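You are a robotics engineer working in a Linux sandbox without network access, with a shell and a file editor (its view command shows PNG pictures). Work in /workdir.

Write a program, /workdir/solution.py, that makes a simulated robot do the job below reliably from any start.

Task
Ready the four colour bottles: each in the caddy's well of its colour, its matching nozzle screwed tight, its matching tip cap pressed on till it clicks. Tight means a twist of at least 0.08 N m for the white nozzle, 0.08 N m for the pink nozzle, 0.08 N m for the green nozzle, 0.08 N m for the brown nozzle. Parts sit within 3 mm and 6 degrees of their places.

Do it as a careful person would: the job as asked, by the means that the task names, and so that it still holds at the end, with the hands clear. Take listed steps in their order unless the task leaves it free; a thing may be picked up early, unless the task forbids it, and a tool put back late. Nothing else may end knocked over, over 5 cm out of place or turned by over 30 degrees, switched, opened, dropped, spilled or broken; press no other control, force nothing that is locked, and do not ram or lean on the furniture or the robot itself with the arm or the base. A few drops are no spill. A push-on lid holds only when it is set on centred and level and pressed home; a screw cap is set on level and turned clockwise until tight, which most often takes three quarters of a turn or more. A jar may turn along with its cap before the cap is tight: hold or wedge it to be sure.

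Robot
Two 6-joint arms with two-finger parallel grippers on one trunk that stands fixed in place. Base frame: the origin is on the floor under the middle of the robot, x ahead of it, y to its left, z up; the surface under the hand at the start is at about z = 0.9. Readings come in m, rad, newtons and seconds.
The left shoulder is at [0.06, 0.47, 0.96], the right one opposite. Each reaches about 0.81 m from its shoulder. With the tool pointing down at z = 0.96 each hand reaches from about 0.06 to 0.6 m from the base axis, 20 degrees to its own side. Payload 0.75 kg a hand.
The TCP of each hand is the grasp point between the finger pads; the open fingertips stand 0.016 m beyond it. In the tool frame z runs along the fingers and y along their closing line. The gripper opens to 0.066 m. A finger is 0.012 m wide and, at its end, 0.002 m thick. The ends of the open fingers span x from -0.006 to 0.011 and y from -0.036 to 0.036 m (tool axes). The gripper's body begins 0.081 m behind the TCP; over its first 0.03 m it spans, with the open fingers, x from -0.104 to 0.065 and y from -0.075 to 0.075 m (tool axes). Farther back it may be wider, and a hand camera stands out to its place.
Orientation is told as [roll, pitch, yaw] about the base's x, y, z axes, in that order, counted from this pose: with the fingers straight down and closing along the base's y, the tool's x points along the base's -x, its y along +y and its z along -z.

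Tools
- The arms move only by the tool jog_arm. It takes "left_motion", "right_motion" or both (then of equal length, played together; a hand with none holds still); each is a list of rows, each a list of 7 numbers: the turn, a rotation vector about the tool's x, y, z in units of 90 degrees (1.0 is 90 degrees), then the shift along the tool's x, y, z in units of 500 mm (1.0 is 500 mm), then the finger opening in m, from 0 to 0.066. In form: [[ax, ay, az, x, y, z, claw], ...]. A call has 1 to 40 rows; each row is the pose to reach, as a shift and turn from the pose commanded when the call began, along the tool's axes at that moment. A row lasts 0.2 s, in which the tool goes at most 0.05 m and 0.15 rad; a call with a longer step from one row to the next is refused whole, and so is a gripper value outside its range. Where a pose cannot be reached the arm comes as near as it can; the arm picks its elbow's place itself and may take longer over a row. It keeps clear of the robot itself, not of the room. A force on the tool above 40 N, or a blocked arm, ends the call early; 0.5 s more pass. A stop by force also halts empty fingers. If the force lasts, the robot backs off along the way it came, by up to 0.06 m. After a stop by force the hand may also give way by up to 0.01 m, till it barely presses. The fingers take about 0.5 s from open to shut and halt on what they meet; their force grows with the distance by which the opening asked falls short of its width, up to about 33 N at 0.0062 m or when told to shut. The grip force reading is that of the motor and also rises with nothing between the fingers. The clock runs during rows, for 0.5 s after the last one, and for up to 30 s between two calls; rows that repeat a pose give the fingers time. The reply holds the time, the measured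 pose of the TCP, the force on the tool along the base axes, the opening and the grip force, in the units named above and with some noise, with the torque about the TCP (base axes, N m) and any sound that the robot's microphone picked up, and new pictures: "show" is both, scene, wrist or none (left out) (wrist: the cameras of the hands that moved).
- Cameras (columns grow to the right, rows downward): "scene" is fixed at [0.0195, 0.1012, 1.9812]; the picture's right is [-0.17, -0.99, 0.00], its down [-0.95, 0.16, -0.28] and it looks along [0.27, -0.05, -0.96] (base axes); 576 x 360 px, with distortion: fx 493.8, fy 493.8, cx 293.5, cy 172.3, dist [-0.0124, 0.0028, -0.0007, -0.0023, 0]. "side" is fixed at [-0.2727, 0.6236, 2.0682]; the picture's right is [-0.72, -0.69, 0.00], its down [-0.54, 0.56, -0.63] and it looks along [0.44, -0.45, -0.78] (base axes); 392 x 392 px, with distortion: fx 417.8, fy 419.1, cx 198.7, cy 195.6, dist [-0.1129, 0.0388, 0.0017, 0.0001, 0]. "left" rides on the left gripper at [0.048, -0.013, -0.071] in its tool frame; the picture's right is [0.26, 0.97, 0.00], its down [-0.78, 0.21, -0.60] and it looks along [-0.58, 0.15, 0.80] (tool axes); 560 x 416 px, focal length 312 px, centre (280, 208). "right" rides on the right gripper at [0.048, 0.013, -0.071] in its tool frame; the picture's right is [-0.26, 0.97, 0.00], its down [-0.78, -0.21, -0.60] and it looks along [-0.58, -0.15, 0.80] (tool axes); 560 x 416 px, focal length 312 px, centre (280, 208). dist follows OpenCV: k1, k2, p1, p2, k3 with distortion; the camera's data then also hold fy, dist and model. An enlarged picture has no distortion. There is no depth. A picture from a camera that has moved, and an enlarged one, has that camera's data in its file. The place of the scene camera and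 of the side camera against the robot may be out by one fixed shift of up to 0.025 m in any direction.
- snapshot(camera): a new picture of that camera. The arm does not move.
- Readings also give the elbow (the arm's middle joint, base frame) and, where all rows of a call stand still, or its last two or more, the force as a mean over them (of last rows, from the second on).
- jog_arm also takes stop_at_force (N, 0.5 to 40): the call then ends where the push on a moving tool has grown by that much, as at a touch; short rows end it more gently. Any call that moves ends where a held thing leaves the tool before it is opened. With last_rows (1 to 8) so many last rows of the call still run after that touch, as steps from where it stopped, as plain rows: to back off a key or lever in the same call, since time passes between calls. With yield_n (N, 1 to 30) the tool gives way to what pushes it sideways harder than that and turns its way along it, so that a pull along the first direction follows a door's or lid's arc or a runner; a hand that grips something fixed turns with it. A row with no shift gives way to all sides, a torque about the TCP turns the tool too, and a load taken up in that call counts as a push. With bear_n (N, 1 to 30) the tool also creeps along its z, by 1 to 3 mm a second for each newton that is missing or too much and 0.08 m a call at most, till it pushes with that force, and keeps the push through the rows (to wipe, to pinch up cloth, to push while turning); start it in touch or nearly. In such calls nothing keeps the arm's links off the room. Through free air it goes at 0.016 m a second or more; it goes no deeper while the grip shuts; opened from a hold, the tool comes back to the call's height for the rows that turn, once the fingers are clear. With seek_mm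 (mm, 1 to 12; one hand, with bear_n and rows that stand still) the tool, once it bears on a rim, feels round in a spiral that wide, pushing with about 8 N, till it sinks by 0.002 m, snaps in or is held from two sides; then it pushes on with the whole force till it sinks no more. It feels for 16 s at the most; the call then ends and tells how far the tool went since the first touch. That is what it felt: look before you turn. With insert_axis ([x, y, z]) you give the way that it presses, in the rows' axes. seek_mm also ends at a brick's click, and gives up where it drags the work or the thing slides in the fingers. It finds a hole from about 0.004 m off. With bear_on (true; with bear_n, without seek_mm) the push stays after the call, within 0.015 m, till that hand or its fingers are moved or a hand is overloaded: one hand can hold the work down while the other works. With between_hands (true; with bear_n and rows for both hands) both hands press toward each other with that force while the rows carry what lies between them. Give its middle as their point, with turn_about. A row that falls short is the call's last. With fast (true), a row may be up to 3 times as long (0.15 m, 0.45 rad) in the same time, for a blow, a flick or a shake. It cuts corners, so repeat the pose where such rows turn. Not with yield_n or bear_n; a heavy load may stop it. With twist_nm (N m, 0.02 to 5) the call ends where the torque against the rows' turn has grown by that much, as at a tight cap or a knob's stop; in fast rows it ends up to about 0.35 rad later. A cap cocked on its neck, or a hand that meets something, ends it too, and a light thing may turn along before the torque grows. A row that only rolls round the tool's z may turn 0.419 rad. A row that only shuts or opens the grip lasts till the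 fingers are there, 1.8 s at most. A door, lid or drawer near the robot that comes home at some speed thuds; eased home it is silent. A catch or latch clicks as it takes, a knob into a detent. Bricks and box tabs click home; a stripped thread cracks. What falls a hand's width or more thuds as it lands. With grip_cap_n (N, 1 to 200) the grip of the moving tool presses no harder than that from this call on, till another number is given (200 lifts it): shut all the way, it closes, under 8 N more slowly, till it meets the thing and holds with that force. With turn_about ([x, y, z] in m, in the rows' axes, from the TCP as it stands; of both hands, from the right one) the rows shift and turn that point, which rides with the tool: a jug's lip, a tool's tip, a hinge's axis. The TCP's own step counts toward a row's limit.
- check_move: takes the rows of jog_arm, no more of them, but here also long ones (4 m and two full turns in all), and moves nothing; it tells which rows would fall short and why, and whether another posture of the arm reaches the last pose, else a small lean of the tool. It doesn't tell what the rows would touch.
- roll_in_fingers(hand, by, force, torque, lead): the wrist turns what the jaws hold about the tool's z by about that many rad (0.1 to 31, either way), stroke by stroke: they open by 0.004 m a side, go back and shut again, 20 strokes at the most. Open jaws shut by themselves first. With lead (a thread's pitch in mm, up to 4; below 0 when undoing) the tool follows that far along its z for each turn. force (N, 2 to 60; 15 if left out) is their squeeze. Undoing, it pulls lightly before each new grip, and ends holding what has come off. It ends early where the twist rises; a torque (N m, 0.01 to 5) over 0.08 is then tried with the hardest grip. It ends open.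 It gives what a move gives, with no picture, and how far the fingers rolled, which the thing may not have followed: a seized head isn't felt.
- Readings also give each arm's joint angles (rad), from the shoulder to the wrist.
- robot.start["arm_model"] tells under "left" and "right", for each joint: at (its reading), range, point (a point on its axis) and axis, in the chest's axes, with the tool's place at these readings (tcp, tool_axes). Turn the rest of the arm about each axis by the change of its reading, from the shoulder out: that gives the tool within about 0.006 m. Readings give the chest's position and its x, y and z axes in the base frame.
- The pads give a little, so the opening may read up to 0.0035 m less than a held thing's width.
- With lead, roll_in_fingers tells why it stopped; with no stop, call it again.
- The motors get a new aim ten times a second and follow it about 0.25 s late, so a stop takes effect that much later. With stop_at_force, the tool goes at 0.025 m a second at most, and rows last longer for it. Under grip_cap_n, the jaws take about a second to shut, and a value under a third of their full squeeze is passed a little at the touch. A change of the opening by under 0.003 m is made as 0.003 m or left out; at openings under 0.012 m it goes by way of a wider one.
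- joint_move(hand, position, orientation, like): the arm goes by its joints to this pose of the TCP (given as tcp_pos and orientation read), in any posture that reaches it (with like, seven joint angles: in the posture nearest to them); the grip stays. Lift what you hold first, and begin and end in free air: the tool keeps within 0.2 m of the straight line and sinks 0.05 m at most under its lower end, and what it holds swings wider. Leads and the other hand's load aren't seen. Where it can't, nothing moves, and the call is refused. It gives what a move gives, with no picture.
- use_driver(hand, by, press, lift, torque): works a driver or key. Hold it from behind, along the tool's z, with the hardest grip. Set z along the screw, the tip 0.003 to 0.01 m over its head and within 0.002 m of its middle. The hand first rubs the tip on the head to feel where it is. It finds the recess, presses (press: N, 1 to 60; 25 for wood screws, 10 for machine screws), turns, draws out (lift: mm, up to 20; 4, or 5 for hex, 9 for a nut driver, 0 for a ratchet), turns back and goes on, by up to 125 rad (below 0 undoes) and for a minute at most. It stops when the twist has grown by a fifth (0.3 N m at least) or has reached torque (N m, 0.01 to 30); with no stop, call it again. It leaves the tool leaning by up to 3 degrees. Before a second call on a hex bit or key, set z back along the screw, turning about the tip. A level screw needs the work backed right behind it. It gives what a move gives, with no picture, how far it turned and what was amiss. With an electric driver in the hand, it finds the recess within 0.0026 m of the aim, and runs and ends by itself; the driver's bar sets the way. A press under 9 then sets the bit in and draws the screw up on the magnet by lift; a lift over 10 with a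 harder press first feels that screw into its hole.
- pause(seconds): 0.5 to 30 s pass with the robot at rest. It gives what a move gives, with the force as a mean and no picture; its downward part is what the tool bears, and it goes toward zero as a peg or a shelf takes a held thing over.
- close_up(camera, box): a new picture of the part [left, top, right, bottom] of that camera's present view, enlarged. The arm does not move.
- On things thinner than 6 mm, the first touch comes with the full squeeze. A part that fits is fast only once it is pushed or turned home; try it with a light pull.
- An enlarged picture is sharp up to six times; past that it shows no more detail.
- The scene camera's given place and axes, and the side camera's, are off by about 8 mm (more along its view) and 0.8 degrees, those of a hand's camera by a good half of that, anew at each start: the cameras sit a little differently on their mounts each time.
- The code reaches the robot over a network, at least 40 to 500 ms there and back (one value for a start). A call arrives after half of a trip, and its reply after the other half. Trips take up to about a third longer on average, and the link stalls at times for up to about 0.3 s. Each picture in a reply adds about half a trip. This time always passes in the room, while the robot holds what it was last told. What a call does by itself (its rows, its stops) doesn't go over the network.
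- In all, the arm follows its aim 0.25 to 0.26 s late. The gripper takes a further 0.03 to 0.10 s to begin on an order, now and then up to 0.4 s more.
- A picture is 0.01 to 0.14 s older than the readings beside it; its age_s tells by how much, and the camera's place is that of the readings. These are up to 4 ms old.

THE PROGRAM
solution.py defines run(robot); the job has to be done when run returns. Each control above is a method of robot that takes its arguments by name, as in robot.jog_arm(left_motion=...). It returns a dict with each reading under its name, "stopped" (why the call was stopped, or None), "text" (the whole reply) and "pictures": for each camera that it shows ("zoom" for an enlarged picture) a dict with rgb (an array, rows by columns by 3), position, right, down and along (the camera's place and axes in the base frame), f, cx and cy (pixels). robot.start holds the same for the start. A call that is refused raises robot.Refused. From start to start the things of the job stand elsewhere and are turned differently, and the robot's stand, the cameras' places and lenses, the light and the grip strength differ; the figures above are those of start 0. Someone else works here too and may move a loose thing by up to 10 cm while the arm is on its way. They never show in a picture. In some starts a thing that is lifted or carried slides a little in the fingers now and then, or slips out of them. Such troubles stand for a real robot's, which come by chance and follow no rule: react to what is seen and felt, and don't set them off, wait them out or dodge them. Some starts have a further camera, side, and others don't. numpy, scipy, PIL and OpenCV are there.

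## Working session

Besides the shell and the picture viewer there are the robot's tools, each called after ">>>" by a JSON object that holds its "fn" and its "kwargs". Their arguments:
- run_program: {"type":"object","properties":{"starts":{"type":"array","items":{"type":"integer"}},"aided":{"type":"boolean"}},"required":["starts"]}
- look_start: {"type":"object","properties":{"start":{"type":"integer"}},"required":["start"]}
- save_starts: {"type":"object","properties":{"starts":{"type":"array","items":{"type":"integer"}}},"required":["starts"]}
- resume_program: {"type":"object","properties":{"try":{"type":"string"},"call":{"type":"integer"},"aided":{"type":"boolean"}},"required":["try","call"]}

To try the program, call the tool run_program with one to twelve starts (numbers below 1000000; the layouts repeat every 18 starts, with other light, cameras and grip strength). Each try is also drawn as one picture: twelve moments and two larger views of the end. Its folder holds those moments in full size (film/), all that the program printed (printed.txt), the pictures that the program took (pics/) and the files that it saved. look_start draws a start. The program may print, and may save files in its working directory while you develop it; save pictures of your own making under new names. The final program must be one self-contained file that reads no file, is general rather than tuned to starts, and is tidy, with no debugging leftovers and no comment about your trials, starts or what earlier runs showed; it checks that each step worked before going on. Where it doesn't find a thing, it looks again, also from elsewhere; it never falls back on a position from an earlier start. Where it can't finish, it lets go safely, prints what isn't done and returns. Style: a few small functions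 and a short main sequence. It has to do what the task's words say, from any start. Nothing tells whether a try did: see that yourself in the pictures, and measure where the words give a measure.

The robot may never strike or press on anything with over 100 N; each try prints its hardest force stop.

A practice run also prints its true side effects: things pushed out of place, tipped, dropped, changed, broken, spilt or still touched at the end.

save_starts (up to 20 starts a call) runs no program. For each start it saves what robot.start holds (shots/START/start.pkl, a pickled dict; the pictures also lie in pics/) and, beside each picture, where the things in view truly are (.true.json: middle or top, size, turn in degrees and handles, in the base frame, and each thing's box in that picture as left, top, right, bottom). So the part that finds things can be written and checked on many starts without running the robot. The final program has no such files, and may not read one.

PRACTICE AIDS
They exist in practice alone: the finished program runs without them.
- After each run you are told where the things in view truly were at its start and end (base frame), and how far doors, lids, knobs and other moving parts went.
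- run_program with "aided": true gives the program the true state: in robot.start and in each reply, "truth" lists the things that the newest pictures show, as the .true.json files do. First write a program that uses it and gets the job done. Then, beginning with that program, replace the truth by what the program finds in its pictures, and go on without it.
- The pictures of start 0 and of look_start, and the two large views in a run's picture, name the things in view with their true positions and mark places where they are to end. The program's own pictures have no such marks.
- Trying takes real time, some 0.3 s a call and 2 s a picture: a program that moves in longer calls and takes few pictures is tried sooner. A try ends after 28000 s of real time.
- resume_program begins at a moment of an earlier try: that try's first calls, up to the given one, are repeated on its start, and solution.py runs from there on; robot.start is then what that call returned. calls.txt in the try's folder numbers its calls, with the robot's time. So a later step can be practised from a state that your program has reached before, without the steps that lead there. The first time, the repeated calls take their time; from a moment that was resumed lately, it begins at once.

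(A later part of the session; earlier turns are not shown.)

View /workdir/v/m.png

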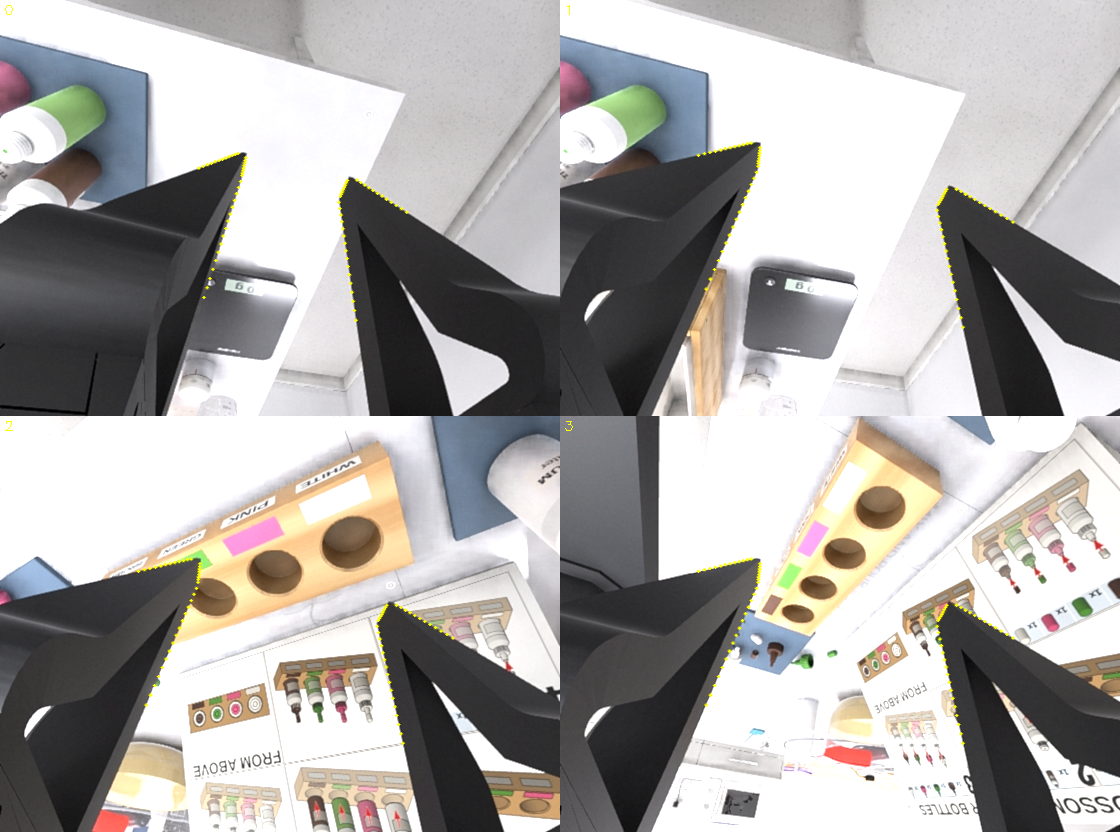

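```bash
cd /workdir && wc -l src/*.py && cat src/a_geometry.py src/b_views.py
```

```text
  154 src/a_geometry.py
  234 src/b_views.py
  172 src/b_views2.py
  159 src/c_arm.py
   72 src/e_maps.py
  260 src/f_scene.py
  208 src/g_calib.py
  312 src/h_job.py
   12 src/z_main.py
 1583 total
"""Ready four colour bottles: bottles into the caddy, nozzles screwed tight, tip caps clicked on.

Each hand is first calibrated on its own fingers and on the caddy. Things are found by fitting
their shapes to the pictures of the hand cameras, and are looked at again before and after each step.
Lengths are in m, angles in rad, poses are 4 x 4 matrices in the base frame.
"""
import copy
import itertools

import cv2
import numpy as np
from numpy.linalg import inv, norm
from scipy.optimize import least_squares
from scipy.spatial.transform import Rotation

X, Y, UP = np.eye(3)
DEG = np.pi / 180
COLOURS = ("white", "pink", "green", "brown")
TABLE = 0.9


class Trouble(Exception):
    """A step did not work out."""


class Stopped(Trouble):
    """The robot ended a move early."""


# ---------------------------------------------------------------- geometry

def unit(v):
    return np.asarray(v, float) / norm(v, axis=-1, keepdims=True)


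def turn(vector):
    return cv2.Rodrigues(np.asarray(vector, float))[0]


def rotvec(R):
    return Rotation.from_matrix(R).as_rotvec()


def pose(R=np.eye(3), p=(0, 0, 0)):
    T = np.eye(4)
    T[:3, :3], T[:3, 3] = R, p
    return T


def apply(T, points):
    return np.asarray(points) @ T[:3, :3].T + T[:3, 3]


def shifted(T, by):
    return pose(T[:3, :3], T[:3, 3] + by)


def nudged(T, step):
    """T turned by step[:3] about its own origin and shifted by step[3:]."""
    return pose(turn(step[:3]) @ T[:3, :3], T[:3, 3] + step[3:])


def between(A, B):
    """The step that nudges A into B."""
    return np.r_[rotvec(B[:3, :3] @ A[:3, :3].T), B[:3, 3] - A[:3, 3]]


def line(A, B, step, arc):
    """Poses from A (left out) to B, no farther apart than this step and arc."""
    way = between(A, B)
    count = int(max(norm(way[:3]) / arc, norm(way[3:]) / step)) + 1
    return [nudged(A, way * k / count) for k in range(1, count + 1)]


def angle(a, b):
    return np.arccos(np.clip(unit(a) @ unit(b), -1, 1))


def heading(azimuth):
    return np.array([np.cos(azimuth), np.sin(azimuth), 0])


def azimuth_of(v):
    return np.arctan2(v[1], v[0])


def frame(axis, p=(0, 0, 0)):
    """A pose whose z is the given axis."""
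    z = unit(axis)
    x = unit(np.cross(Y if abs(z[1]) < 0.9 else X, z))
    return pose(np.stack([x, np.cross(z, x), z], 1), p)


def leaning(azimuth, tilt, roll=0.0):
    """Axes of a tool whose fingers lean from straight down toward the azimuth."""
    return turn(UP * azimuth) @ turn(Y * (np.pi - tilt)) @ turn(UP * roll)


# ---------------------------------------------------------------- kinematics

UPPER_ARM, FOREARM, HAND = np.array([0.0596, 0, 0.3]), 0.3, 0.1997
LOWEST = np.array([-1.9, -1.815, 0.5, -3.054, 0.15, -3.054])
HIGHEST = np.array([1.9, 1.221, 3.106, 3.054, 2.199, 3.054])
STIFFNESS = np.array([43, 250, 235, 67, 80, 16])


def forward(shoulder, q, links=False):
    """The tool's pose at these joint angles; with links, also the elbow and the wrist."""
    upper = turn(UP * q[0]) @ turn(Y * q[1])
    fore = upper @ turn(Y * q[2])
    R = fore @ turn(UP * q[3]) @ turn(Y * q[4]) @ turn(UP * q[5])
    elbow = shoulder + upper @ UPPER_ARM
    wrist = elbow + fore[:, 2] * FOREARM
    T = pose(R, wrist + R[:, 2] * HAND)
    return (T, elbow, wrist) if links else T


def inverse(shoulder, T):
    """Joint angles for a pose, with the wrist bent forward; the arm is stretched out if the pose is too far."""
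    wrist = T[:3, 3] - T[:3, 2] * HAND - shoulder
    upper, crank = norm(UPPER_ARM), np.arctan2(UPPER_ARM[0], UPPER_ARM[2])
    bend = (wrist @ wrist - upper ** 2 - FOREARM ** 2) / (2 * upper * FOREARM)
    bend, swing = np.arccos(np.clip(bend, -1, 1)), np.arctan2(wrist[1], wrist[0])
    lift = (np.arctan2(norm(wrist[:2]), wrist[2]) - crank
            - np.arctan2(FOREARM * np.sin(bend), upper + FOREARM * np.cos(bend)))
    M = (turn(UP * swing) @ turn(Y * (lift + bend + crank))).T @ T[:3, :3]
    return np.array([swing, lift, bend + crank, np.arctan2(M[1, 2], M[0, 2]),
                     np.arccos(np.clip(M[2, 2], -1, 1)), np.arctan2(M[2, 1], -M[2, 0])])


def leeway(q):
    """How far the joints stay from their limits, from a straight elbow or wrist, and from folding over the shoulder."""
    ahead = (turn(Y * q[1]) @ UPPER_ARM)[0] + FOREARM * np.sin(q[1] + q[2])
    return min((q - LOWEST).min(), (HIGHEST - q).min(), 4 * (ahead - 0.06))


def sag(shoulder, q):
    """How far the soft joints hang below their command under the arm's own weight."""
    T, elbow, wrist = forward(shoulder, q, links=True)
    ahead = heading(q[0])
    hand = (T[:3, :3] @ [-0.01, 0, 0.08]) * 0.7
    at_elbow = (wrist - elbow) * 1.075 + hand
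    at_shoulder = (elbow - shoulder) * 2.0 + at_elbow
    torque = 9.81 * np.cross(hand, -UP)
    roll = unit(wrist - elbow)
    pitch = turn(roll * q[3]) @ np.cross(UP, ahead)
    return np.array([0, 0.030 * at_shoulder @ ahead, 0.034 * at_elbow @ ahead,
                     0.015 * torque @ roll, 0.012 * torque @ pitch, 0])


def windup(shoulder, q, force):
    """How far the commands must lead the soft joints for the tool to push with this force."""
    slopes = [forward(shoulder, q + step)[:3, 3] - forward(shoulder, q)[:3, 3] for step in np.eye(6) * 1e-4]
    return np.dot(slopes, force) * 1e4 / STIFFNESS


# ---------------------------------------------------------------- pictures and edge fitting

def camera_pose(picture):
    axes = np.stack([picture["right"], picture["down"], picture["along"]], 1)
    return pose(Rotation.from_matrix(axes).as_matrix(), picture["position"])


class View:
    """A picture, the pose of its camera, and the pixels that no finger hides."""

    def __init__(self, picture, T, gains=1.0):
        self.image = cv2.GaussianBlur(np.asarray(picture["rgb"] * gains, np.float32), (0, 0), 0.7)
        self.f, self.centre, self.T = picture["f"], np.array([picture["cx"], picture["cy"]]), T
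        self.free = np.ones(self.image.shape[:2], np.float32)
        self.free[:2] = self.free[-2:] = self.free[:, :2] = self.free[:, -2:] = 0
        self.inside = self.outside = np.ones_like(self.free)

    def project(self, points, T=None):
        T = self.T if T is None else T
        local = (np.asarray(points) - T[:3, 3]) @ T[:3, :3]
        return self.centre + self.f * local[..., :2] / np.maximum(local[..., 2:], 0.005)

    def hide(self, points):
        """Mark what lies behind the hull of these points as hidden."""
        hull = cv2.convexHull(np.clip(self.project(points), -2e4, 2e4).astype(np.int32))
        cv2.fillConvexPoly(self.free, hull, 0)
        cv2.polylines(self.free, [hull], True, 0, int(3 + self.f / 200))

    def sees(self, pixels):
        return sample(self.free, pixels) > 0.99

    def expect(self, colour):
        """Make edges count for less unless they have this colour inside them and another outside."""
        soft = cv2.GaussianBlur(self.image, (0, 0), 1)
        light, a, b = np.moveaxis(tones(soft), -1, 0)
        if colour == "white":
            self.inside = 0.3 + 0.7 * np.exp(-(a * a + b * b) / 0.2)
        else:
            own = np.minimum(2 * likeness(soft, colour), 1).astype(np.float32)
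            self.inside, self.outside = np.maximum(own, np.clip((1.95 - light) / 0.15, 0.3, 1)), 1 - 0.6 * own

    def fitness(self, pixels, across):
        return sample(self.inside, pixels - across) * sample(self.outside, pixels + across)

    def normals(self, points, tangents, T=None):
        pixels = self.project(points, T)
        along = unit(self.project(points + 1e-5 * tangents, T) - pixels + 1e-12)
        return pixels, along[:, ::-1] * [-1, 1]

    def edges(self, pixels, normals, reach):
        """The likeliest colour edge across each outline point: its pixel and its strength."""
        steps = np.arange(-reach - 1, reach + 1.01, 0.5)
        spots = pixels[:, None] + steps[:, None] * normals[:, None]
        along = 1.5 * normals[:, None, ::-1] * [-1, 1]
        profile = np.mean([sample(self.image, spots + side * along) for side in (-1, 0, 1)], 0)
        slope = norm(profile[:, 2:] - profile[:, :-2], axis=-1)
        before, here, after = slope[:, :-2], slope[:, 1:-1], slope[:, 2:]
        strength = here * (here >= before) * (here >= after) * self.fitness(spots[:, 2:-2], 5 * normals[:, None])
        best = np.arange(len(pixels)), (strength * np.exp(-(steps[2:-2] / reach) ** 2)).argmax(1)
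        a, b, c = before[best], here[best], after[best]
        offset = steps[2:-2][best[1]] + 0.5 * np.clip(0.5 * (a - c) / np.minimum(a - 2 * b + c, -1e-6), -1, 1)
        found = pixels + offset[:, None] * normals
        return found, b * (strength[best] > 0) * self.sees(found)


def sample(image, pixels):
    """The image's values at pixel positions; zero outside it."""
    flat = np.asarray(pixels, np.float32).reshape(-1, 2) - 0.5
    grid = np.resize(flat, (-(-len(flat) // 512), 512, 2))
    values = cv2.remap(image, grid, None, cv2.INTER_LINEAR).reshape(-1, *image.shape[2:])
    return values[:len(flat)].reshape(*np.shape(pixels)[:-1], *image.shape[2:])


def tones(rgb):
    """Brightness, red against green, and green against blue; the light only shifts these."""
    logs = np.log(np.asarray(rgb, np.float32) + 8)
    return logs @ np.array([[0.17, 2, 0], [0.17, -2, 1.5], [0.17, 0, -1.5]], np.float32)


def grey_gains(views):
    """Factors for red, green and blue that make the table in these views grey."""
    pixels = np.vstack([view.image[::4, ::4].reshape(-1, 3) for view in views])
    light, a, b = tones(pixels).T
    table = pixels[(light > np.median(light)) & (np.hypot(a, b) < 0.35) & (pixels.max(1) < 245)]
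    return np.median(table.mean(1, keepdims=True) / table, 0) if len(table) else np.ones(3)


def solve(residuals, size, scale):
    return least_squares(residuals, np.zeros(size), loss="cauchy", f_scale=scale, x_scale=0.01, max_nfev=8).x


class Trace:
    """Outline points of a shape, and the edges found for them in one view."""

    def __init__(self, view, points, pixels, normals, reach, weakest=4):
        found, strength = view.edges(pixels, normals, reach)
        keep = strength > weakest
        self.view, self.shown, self.strength = view, int(view.sees(pixels).sum()), strength[keep]
        self.points, self.found, self.normals = points[keep], found[keep], normals[keep]

    def misses(self, T, camera=None):
        """Distances in pixels between those edges and the shape at pose T."""
        return ((self.view.project(apply(T, self.points), camera) - self.found) * self.normals).sum(1)


def trace_edges(view, T, points, tangents, reach, camera=None, weakest=4):
    return Trace(view, points, *view.normals(apply(T, points), tangents @ T[:3, :3].T, camera), reach, weakest)


# ---------------------------------------------------------------- the fingers

FINGER_END = np.array([0.0029, 0, 0.0163])


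def finger_edges(opening):
    """Points and directions, in the tool frame, of the straight edges at the ends of both fingers."""
    lines = (([0.0049, 0.0023, 0], [0.2103, 0.4236, -1], np.linspace(0.001, 0.022, 12)),
             ([-0.0049, 0, 0], [-0.3494, 0.097, -1], np.linspace(0.001, 0.04, 16)),
             ([-0.0049, 0, 0], [1, 0, 0], np.linspace(0.0015, 0.0085, 8)))
    points = np.vstack([FINGER_END + Y * opening / 2 + a + np.outer(t, d) for a, d, t in lines])
    tangents = np.vstack([np.tile(d, (len(t), 1)) for a, d, t in lines])
    return np.vstack([points, points * [1, -1, 1]]), np.vstack([tangents, tangents * [1, -1, 1]])


BLADE = np.array([(-4.9, 0, 0), (4.9, 0, 0), (-4.9, 2.3, 0), (4.9, 2.3, 0),
                  (-31, 7.3, -75), (-31, 11.5, -75), (16, 4.8, -53), (16, 24.7, -53)]) / 1000
KNUCKLE = np.array([(18 + 6.7 * np.cos(a), y, -64.7 + 6.7 * np.sin(a)) for a in np.arange(7) * 30 * DEG
                    for y in (7.7, 25.7)] + [(x, y, -96) for x in (-20, 25) for y in (9, 25.7)]) / 1000


def finger(block, opening, side):
    return (FINGER_END + Y * opening / 2 + block) * [1, side, 1]


def hide_fingers(view, tool, opening):
    for side, block in itertools.product((1, -1), (BLADE, KNUCKLE)):
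        view.hide(apply(tool, finger(block, opening, side)))


def fit_mount(mount, shots):
    """The camera's true pose in the tool frame from (view, opening) pairs, and the share of edges that fit."""
    view, opening = shots[0]
    points, tangents = finger_edges(opening)
    across = 5 * view.normals(points, tangents, mount)[1]
    shifts = np.array(list(itertools.product(np.arange(-0.018, 0.0181, 0.0015), repeat=3)))
    pixels, grey = view.project(points - shifts[:, None], mount), view.image.max(2)
    sides = sample(grey, pixels + across), sample(grey, pixels - across)
    contrast = np.clip(abs(sides[0] - sides[1]), 0, 60) * (np.minimum(*sides) < 80)
    step = np.r_[0, 0, 0, shifts[(contrast.sum(1) - 5e5 * (shifts ** 2).sum(1)).argmax()]]
    for reach in (8, 5, 3, 2):
        traces = [trace_edges(v, np.eye(4), *finger_edges(w), reach, nudged(mount, step), 15) for v, w in shots]

        def misses(x):
            return np.concatenate([t.misses(np.eye(4), nudged(mount, step + x)) for t in traces])

        step = step + solve(lambda x: np.r_[misses(x), 30 * (step + x)], 6, reach / 4)
    return nudged(mount, step), (abs(misses(np.zeros(6))) < 0.7).sum() / len(points) / len(shots)


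# ---------------------------------------------------------------- the caddy

CADDY_SIZE, WELL_RADIUS = np.array([0.288, 0.09, 0.042]), 0.0232
WELLS = {colour: np.array([(k - 1.5) * 0.068, 0.0072, 0]) for k, colour in enumerate(COLOURS)}
LABEL_SIZE, LABEL_SHIFT = (0.048, 0.017), -0.0395 * Y
LABEL_RGB = dict(white=(215, 208, 205), pink=(200, 95, 130), green=(100, 150, 80), brown=(88, 65, 56))


def rectangle(centre, width, depth, step):
    points, tangents = [], []
    for along, out, length, gap in ((X, Y, width, depth), (Y, X, depth, width)):
        count = round(length / step)
        for t, side in itertools.product((np.arange(count) + 0.5) / count - 0.5, (0.5, -0.5)):
            points.append(centre + along * t * length + out * side * gap)
            tangents.append(along)
    return np.array(points), np.array(tangents)


def caddy_edges():
    """Points and directions of the edges on the caddy's top, whose middle is the origin."""
    ring = np.array([heading(a) for a in np.arange(24) * 15 * DEG])
    lines = [rectangle(np.zeros(3), *CADDY_SIZE[:2], 0.0075)]
    for well in WELLS.values():
        lines += [(well + WELL_RADIUS * ring - 0.002 * UP, np.cross(UP, ring)),
                  rectangle(well + LABEL_SHIFT, *LABEL_SIZE, 0.004)]
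    return [np.vstack(part) for part in zip(*lines)]


def caddy_spots():
    """Points on the caddy's top and the tones expected there."""
    spots = [((x, y, 0), (178, 138, 90)) for x in np.linspace(-0.136, 0.136, 5) for y in (-0.03, 0.005, 0.036)]
    for colour, well in WELLS.items():
        spots += [(well + 0.012 * heading(a * DEG), (72, 52, 34)) for a in (30, 150, 270)]
        spots += [(well + LABEL_SHIFT + x * X, LABEL_RGB[colour]) for x in (-0.012, 0.012)]
    return np.array([s[0] for s in spots]), tones([s[1] for s in spots])


CADDY_EDGES, CADDY_SPOTS = caddy_edges(), caddy_spots()


def caddy_pose(x, y, yaw):
    return pose(turn(UP * yaw), (x, y, TABLE + CADDY_SIZE[2]))


def search_caddy(view, middle, span, yaws):
    """The caddy's pose within span of middle at which the colours match best."""
    spots, expected = CADDY_SPOTS
    steps = np.arange(-span, span + 1e-6, 0.006)
    places = np.array([(middle[0] + x, middle[1] + y, 0) for x in steps for y in steps])
    image, best = tones(view.image), (None, -1.0)
    for yaw in yaws:
        pixels = view.project(places[:, None] + apply(caddy_pose(0, 0, yaw), spots))
        seen = view.sees(pixels)[..., None]
        count = seen.sum(1, keepdims=True) + 1e-6
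        a, b = ((t - (t * seen).sum(1, keepdims=True) / count) * seen for t in (sample(image, pixels), expected))
        match = (a * b).sum((1, 2)) / np.sqrt((a * a).sum((1, 2)) * (b * b).sum((1, 2)) + 1e-6)
        match *= np.minimum(count.ravel() / (0.7 * len(spots)), 1)
        if match.max() > best[1]:
            best = caddy_pose(*places[match.argmax(), :2], yaw), match.max()
    return best[0]


def trace_caddy(view, caddy):
    """Let the caddy's edges settle on a view from a rough pose; returns the edges that fit, or None, and its pose."""
    settled = caddy
    for reach in (10, 7, 5, 3, 2, 1.5):
        trace = trace_edges(view, settled, *CADDY_EDGES, reach)
        if len(trace.points) < 60:
            return None, caddy
        settled = nudged(settled, solve(lambda x: trace.misses(nudged(settled, x)), 6, reach / 4))
    good = abs(trace.misses(settled)) < 0.6
    trace.points, trace.found, trace.normals = trace.points[good], trace.found[good], trace.normals[good]
    return trace if good.sum() > max(120, 0.62 * trace.shown) else None, caddy
```

```bash
cd /workdir && cat src/b_views2.py src/c_arm.py
```

```text
# ---------------------------------------------------------------- bottles, nozzles and caps

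class Shape:
    """A solid of revolution about z, made of convex pieces given as (height, radius) in mm.

    It can rest at the given tilts (degrees). A grip is (height, width, depth in the fingers, opening) in mm.
    Set loosely in its place it overlaps its seat by sunk, and made fast it goes deeper by draw (mm).
    """

    def __init__(self, name, pieces, tilts=(0,), grips=(), sunk=0, draw=0):
        ring = np.array([heading(a) for a in np.arange(40) * 9 * DEG])
        self.pieces = [np.vstack([ring * r + UP * z for z, r in piece]) / 1000 for piece in pieces]
        self.name, self.tilts, self.points = name, np.array(tilts) * DEG, np.vstack(self.pieces)
        self.radius, _, self.length = self.points.max(0)
        self.grips, self.sunk, self.draw = np.array(grips) / 1000, sunk / 1000, draw / 1000
        self.drums = np.array([(p[:, 2].min(), p[:, 2].max(), p[:, 0].max()) for p in self.pieces])

    def resting(self, spot, tilt, azimuth):
        """Its pose when it rests with its middle over the spot."""
        T = pose(turn(UP * azimuth) @ turn(Y * tilt))
        return shifted(T, spot - np.r_[self.middle(T)[:2], self.foot(T)])

    def foot(self, T):
        return apply(T, self.points)[:, 2].min()

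    def distance(self, T, points):
        """How far the points lie outside it."""
        local = (points - T[:3, 3]) @ T[:3, :3]
        out, z = norm(local[:, :2], axis=1), local[:, 2]
        return np.min([np.maximum(out - r, np.maximum(low - z, z - high)) for low, high, r in self.drums], 0)

    def middle(self, T):
        return apply(T, UP * self.length / 2)

    def outline(self, view, T, count=160):
        """Points of the silhouette, their pixels and their outward normals."""
        flats = [view.project(apply(T, piece)).astype(np.float32) for piece in self.pieces]
        hulls = [cv2.convexHull(flat, returnPoints=False).ravel() for flat in flats]
        step = max(2.0, sum(cv2.arcLength(f[h], True) for f, h in zip(flats, hulls)) / count)
        found = []
        for k, (piece, flat, a) in enumerate(zip(self.pieces, flats, hulls)):
            b = np.roll(a, -1)
            marks = np.r_[0, np.cumsum(norm(flat[b] - flat[a], axis=1))]
            at = np.arange(step / 2, marks[-1], step)
            edge = np.searchsorted(marks, at) - 1
            share = ((at - marks[edge]) / np.diff(marks)[edge])[:, None]
            points = piece[a[edge]] * (1 - share) + piece[b[edge]] * share
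            pixels, clear = view.project(apply(T, points)), np.ones(len(at), bool)
            for other in (f[h] for j, (f, h) in enumerate(zip(flats, hulls)) if j != k):
                clear &= np.array([cv2.pointPolygonTest(other, p, True) < -1 for p in pixels.tolist()], bool)
            found.append((points[clear], pixels[clear], unit(flat[b] - flat[a])[edge][clear, ::-1] * [1, -1]))
        return [np.vstack(part) for part in zip(*found)]

    def hide(self, view, T):
        for piece in self.pieces:
            view.hide(apply(T, piece))


BOTTLE = Shape("bottle", [[(0, 19.4), (3, 22.5), (92.8, 22.5), (94.8, 21.5), (103.9, 10.1)],
                          [(103.9, 10.9), (117, 10.9), (119, 10.2)]],
               (0, 90), [(113, 21.8, 6.5, 34), (72, 45, 10, 60)], 30)
NOZZLE = Shape("nozzle", [[(0, 14.85), (0.3, 15), (15, 15), (15.7, 14.3)], [(15.7, 7.2), (33.7, 5.15)],
                          [(33.7, 2.96), (42.7, 2.96), (44.8, 1.83)]],
               (0, 114, 90), [(9, 30, 6, 42), (9, 30, 5, 36)], 8.3, 4.5)
CAP = Shape("tip cap", [[(0, 6.5), (16.3, 6.5), (17.3, 5.97), (19, 3)]],
            (0, 90), [(9.5, 13, 4.5, 22), (9.5, 13, 3, 18)], 9.8, 1)

RESTING = (0.02, 0.02, 0.4, 0.01, 0.01, 0.003)
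SEATED = (0.02, 0.02, 0.4, 0.002, 0.002, 0.002)
ASKEW = (0.2, 0.2, 0.4, 0.01, 0.01, 0.005)
GRIPPED = (0.03, 0.1, 0.03, 0.003, 0.001, 0.003)


def fit_shape(shape, view, T, slack=RESTING, axes=np.eye(3), widest=0.004):
    """Let a shape's outline settle on a view; returns its pose and the share of the outline that fits.

    Slack tells how far it may turn about and shift along the given axes; widest, how far edges are looked for.
    """
    middle, step = pose(p=shape.middle(T)), np.zeros(6)
    pixel = norm(shape.middle(T) - view.T[:3, 3]) / view.f

    def moved(x):
        return middle @ pose(turn(axes @ x[:3]), axes @ x[3:]) @ inv(middle) @ T

    for reach in np.r_[np.geomspace(widest, 0.0004, 6), 0.0004]:
        trace = Trace(view, *shape.outline(view, moved(step)), max(1.5, reach / pixel), 1.5)
        sure = np.minimum((trace.strength - 1.5) / 5, 1)
        for _ in range(3):
            misses = np.array([trace.misses(moved(x)) * pixel for x in step + np.eye(7, 6, -1) * 1e-5])
            slopes = (misses[1:] - misses[0]) / 1e-5
            weighted = slopes * sure * (reach / 0.002) / (reach ** 2 / 4 + 4 * misses[0] ** 2)
            step -= np.linalg.solve(weighted @ slopes.T + np.diag(np.power(slack, -2.0)),
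                                    weighted @ misses[0] + step / np.square(slack))
    good = abs(trace.misses(moved(step))) < max(0.7, 0.00025 / pixel)
    return moved(step), sure[good].sum() / max(trace.shown, 30)


HUES = dict(pink=-18, brown=21, green=128, board=214)


def likeness(rgb, colour):
    """How much (0 to 1) pixels look like the colour."""
    light, a, b = np.moveaxis(tones(rgb), -1, 0)
    if colour == "white":
        return np.exp(-(a * a + b * b) / 0.03) * np.clip((light - 2.1) / 0.2, 0, 1)
    off = np.angle((a + 1j * b) * np.exp(-1j * HUES[colour] * DEG))
    return np.exp(-(off / 0.35) ** 2) * np.clip(np.hypot(a, b) / 0.15 - 0.8, 0, 1)


def colour_of(shape, view, T):
    """The colour that the shape's lower half shows toward the camera, or None."""
    side = unit(apply(inv(T), view.T[:3, 3]) * [1, 1, 0] + 1e-9) * shape.radius * 0.8
    points = [turn(UP * a) @ side + UP * h * shape.drums[0, 1]
              for a in np.linspace(-0.9, 0.9, 9) for h in np.linspace(0.12, 0.6, 9)]
    pixels = view.project(apply(T, points))
    shown = sample(view.image, pixels)[view.sees(pixels)]
    shares = {c: likeness(shown, c).sum() / max(len(shown), 10) * (0.5 if c == "white" else 1) for c in COLOURS}
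    return max(shares, key=shares.get) if max(shares.values()) > 0.2 else None


def lattice(span, step, across=X, along=Y):
    steps = np.arange(-(span // step), span // step + 1) * step
    return np.array([across * a + along * b for a in steps for b in steps])


def rough_poses(shape, view, poses, shifts):
    """The poses, each at its best few shifts, ranked by the contrast across their outlines."""
    ranked = []
    for T in poses:
        points, _, normals = shape.outline(view, T, 50)
        pixels = view.project(apply(T, points) + shifts[:, None])
        across = normals * shape.radius / 8 * view.f / norm(shape.middle(T) - view.T[:3, 3])
        contrast = norm(sample(view.image, pixels - across) - sample(view.image, pixels + across), axis=-1)
        seen = view.sees(pixels - across) & view.sees(pixels + across)
        votes = np.sqrt(np.minimum(contrast * view.fitness(pixels, across) / 50, 1))
        score = (votes * seen).sum(1) / (seen.sum(1) + 15)
        for _ in range(1 + 3 // len(poses)):
            ranked.append((score.max(), shifted(T, shifts[score.argmax()])))
            score[norm(shifts - shifts[score.argmax()], axis=1) < shape.radius / 3] = 0
    return [T for score, T in sorted(ranked, key=lambda entry: -entry[0])]


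def recognise(shape, view, poses, span, slack=RESTING, axes=np.eye(3), plane=(X, Y)):
    """Of these poses, shifted in a plane by up to span, the one that fits best, and the share that fits."""
    starts = []
    for T in rough_poses(shape, view, poses, lattice(span, shape.radius / 7, *plane)):
        if len(starts) < 5 and all(len(poses) == 1 or angle(T[:3, 2], other[:3, 2]) > 0.3 for other in starts):
            starts.append(T)
    return best_fit(fit_shape(shape, view, T, slack, axes, shape.radius / 4) for T in starts)


def best_fit(fits):
    return max(fits, key=lambda fit: fit[1])


def fit_near(shape, view, T, slack=RESTING, axes=np.eye(3)):
    return best_fit(fit_shape(shape, view, T, slack, axes, widest) for widest in (0.001, 0.004))


def fit_askew(shape, view, fit):
    """A fit of a resting shape, or a clearly better one in which it leans on something."""
    other = fit_near(shape, view, fit[0], ASKEW) if fit[1] < 0.85 else fit
    return other if other[1] > fit[1] + 0.12 else fit


def recognise_resting(shape, view, spot, span):
    """The best fit of a shape that rests, in any of its ways, within span of a spot."""
    return best_fit(recognise(shape, view, [shape.resting(spot, tilt, azimuth * DEG)
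                                            for azimuth in range(0, 360, 10 if tilt else 360)], span)
                    for tilt in shape.tilts)


# ---------------------------------------------------------------- an arm

OPEN = 0.066
FRICTION = np.array([0.003, 0.007, 0.006, 0.002, 0.002, 0.002])


class Arm:
    """One arm: its calibration, where its tool truly is, and its moves."""

    def __init__(self, robot, side):
        self.robot, self.side, self.sign = robot, side, 1 if side == "right" else -1
        self.shoulder = np.add(robot.start["chest position"], robot.start["arm_model"][side]["point"][1])
        self.signs = np.array([self.sign, 1, 1, self.sign, 1, self.sign])
        look = unit([-0.5767, -0.1529 * self.sign, 0.8025])
        right = unit(np.cross([-0.7757, -0.2056 * self.sign, -0.5966], look))
        self.listed_mount = pose(np.stack([right, np.cross(look, right), look], 1),
                                 [0.04804, 0.01275 * self.sign, -0.0709])
        self.home = pose(leaning(0, 0), [0.27, -0.47 * self.sign, 1.17])
        self.mount, self.offsets, self.biases, self.gains = self.listed_mount, np.zeros(11), [], 1.0
        self.opening, self.held, self.hold, self.heard = OPEN, None, None, ""
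        self.read(robot.start)
        self.relax()

    def read(self, reply):
        self.reply, value = reply, lambda name: np.array(reply[f"{self.side}_{name}"])
        self.joints = value("joint angles")[[0, 1, 3, 4, 5, 6]] * self.signs
        self.width = float(value("gripper_width"))
        self.heard += "".join(reply["text"].split("heard")[1:])
        self.reading = pose(Rotation.from_euler("xyz", value("orientation")).as_matrix() @ np.diag([-1, 1, -1]),
                            value("tcp_pos"))
        if self.side in reply.get("pictures", {}):
            self.biases.append(between(self.reading, self.tool_of(reply["pictures"][self.side])))
        if self.biases:
            self.reading = nudged(self.reading, np.mean(self.biases, 0))

    def relax(self):
        """Take the command to be where the arm now hangs, as it is after a stop."""
        self.aim = forward(self.shoulder, self.joints - sag(self.shoulder, self.joints))
        self.goal, self.lead, self.trim = self.tool, np.zeros(6), np.zeros(3)

    def tool_of(self, picture):
        return camera_pose(picture) @ inv(self.listed_mount)

    def base(self, offsets):
        return pose(turn(np.r_[offsets[6:8], 0]), self.shoulder + offsets[8:]) @ pose(p=-self.shoulder)

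    def corrected(self, reading, joints, offsets):
        """The true pose for a reading, given the errors of the six joints and of the arm's base."""
        return (self.base(offsets) @ forward(self.shoulder, joints + offsets[:6])
                @ inv(forward(self.shoulder, joints)) @ reading)

    @property
    def tool(self):
        return self.corrected(self.reading, self.joints, self.offsets)

    @property
    def posture(self):
        return self.joints + self.offsets[:6]

    @property
    def gripping(self):
        return self.opening == 0 and self.width > 0.003

    def reach(self, T):
        return inverse(self.shoulder, inv(self.base(self.offsets)) @ T)

    def tool_at(self, q):
        return self.base(self.offsets) @ forward(self.shoulder, q)

    def leeway(self, q):
        return min(leeway(q), leeway(q - self.offsets[:6]))

    def command(self, T, push=np.zeros(3)):
        """The joint angles to ask for so that the tool truly comes to T and pushes with a force."""
        q = self.reach(shifted(T, self.trim))
        return q - self.offsets[:6] - sag(self.shoulder, q) + windup(self.shoulder, q, push)

    def send(self, aims, **options):
        """Jog through commanded poses."""
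        aims = [T for A, B in zip([self.aim] + aims, aims) for T in line(A, B, 0.045, 0.14)]
        for start in range(0, len(aims), 21):
            steps = [inv(self.aim) @ T for T in aims[start:start + 21]]
            rows = [[*rotvec(S[:3, :3]) / (90 * DEG), *S[:3, 3] / 0.5, self.opening] for S in steps]
            self.read(self.robot.jog_arm(**{self.side + "_motion": np.array(rows).tolist()}, **options))
            self.aim = self.aim @ steps[-1]
            if self.reply["stopped"]:
                self.relax()
                raise Stopped(f"the {self.side} arm was {self.reply['stopped']}")

    def follow(self, path, push=np.zeros(3), **options):
        """Move through these true poses, leading each joint by its friction."""
        commands, aims = [self.command(self.goal)] + [self.command(T, push) for T in path], []
        for last, q in zip(commands, commands[1:]):
            self.lead = np.clip(self.lead + 4 * (q - last), -FRICTION, FRICTION)
            aims.append(forward(self.shoulder, q + self.lead))
        self.goal = path[-1]
        self.send(aims, **options)

    def glide(self, goal, step=0.012, **options):
        self.follow(line(self.goal, goal, step, 0.11), **options)

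    def settle(self, goal, way, tolerance=0.0007, tries=5):
        """Run up to the goal along a way, always alike so that the joints' friction repeats, till the miss is gone."""
        for length in (0.012, 0.018, 0.024, 0.03):
            run = self.command(goal) - self.command(shifted(goal, -way * length))
            run = np.copysign(np.maximum(abs(run), 3 * FRICTION) + 2 * FRICTION, run)
            if self.tool_at(self.reach(goal) - run)[2, 3] > goal[2, 3] + 0.008:
                break
        for _ in range(tries):
            self.goal, self.lead = goal, np.copysign(FRICTION, run)
            q = self.command(goal) + self.lead
            self.send([forward(self.shoulder, q - run * back) for back in (1, 1, 0.6, 0.3, 0.1, 0)])
            miss = goal[:3, 3] - self.tool[:3, 3]
            self.trim = np.clip(self.trim + miss * (0.9 if norm(miss) > 0.002 else 0.5), -0.012, 0.012)
            if norm(np.cross(miss, way)) < tolerance and abs(miss @ way) < 2.5 * tolerance:
                return

    def swing(self, goal):
        """Go to a pose by the joints, into the usual posture."""
        q = self.command(goal)
        T = forward(self.shoulder, q)
        angles = Rotation.from_matrix(T[:3, :3] * [-1, 1, -1]).as_euler("xyz")
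        self.read(self.robot.joint_move(hand=self.side, position=T[:3, 3].tolist(), orientation=angles.tolist(),
                                        like=np.insert(q * self.signs, 2, 0).tolist()))
        self.aim, self.goal = T, goal

    def grip(self, opening, **options):
        self.opening = opening
        self.send([self.aim] * 2, **options)

    def view(self, picture):
        tool = self.corrected(self.tool_of(picture), self.joints, self.offsets)
        view = View(picture, tool @ self.mount, self.gains)
        hide_fingers(view, tool, self.width)
        view.arm, view.reading, view.joints = self, self.tool_of(picture), self.joints
        return view

    def look(self):
        return self.view(self.robot.snapshot(camera=self.side)["pictures"][self.side])

    def zoom(self, points):
        """An enlarged picture of where these points lie."""
        lens = self.robot.start["pictures"][self.side]
        pixels, size = View(lens, self.tool @ self.mount).project(points), np.array(np.shape(lens["rgb"])[1::-1])
        low, high = np.clip(pixels.min(0), 0, size), np.clip(pixels.max(0), 0, size)
        half = size / 2 * np.clip(((high - low + 30) / size).max(), 1 / 5, 1)
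        middle = np.clip((low + high) / 2, half, size - half)
        box = np.r_[middle - half, middle + half].round().astype(int).tolist()
        return self.view(self.robot.close_up(camera=self.side, box=box)["pictures"]["zoom"])

    def vantages(self, eye, target):
        """Tool poses, handiest first, that put the camera at eye with the target clear of the fingers."""
        ray = frame(self.mount[:3, :3] @ [0, -0.15, 1], self.mount[:3, 3])
        poses = [frame(np.subtract(target, eye), eye) @ pose(turn(UP * spin)) @ inv(ray)
                 for spin in np.arange(0, 360, 15) * DEG]
        return sorted((T for T in poses if self.leeway(self.reach(T)) > 0.12),
                      key=lambda T: norm(self.reach(T)[3:] - self.joints[3:]) + abs(self.reach(T)[3]))
```

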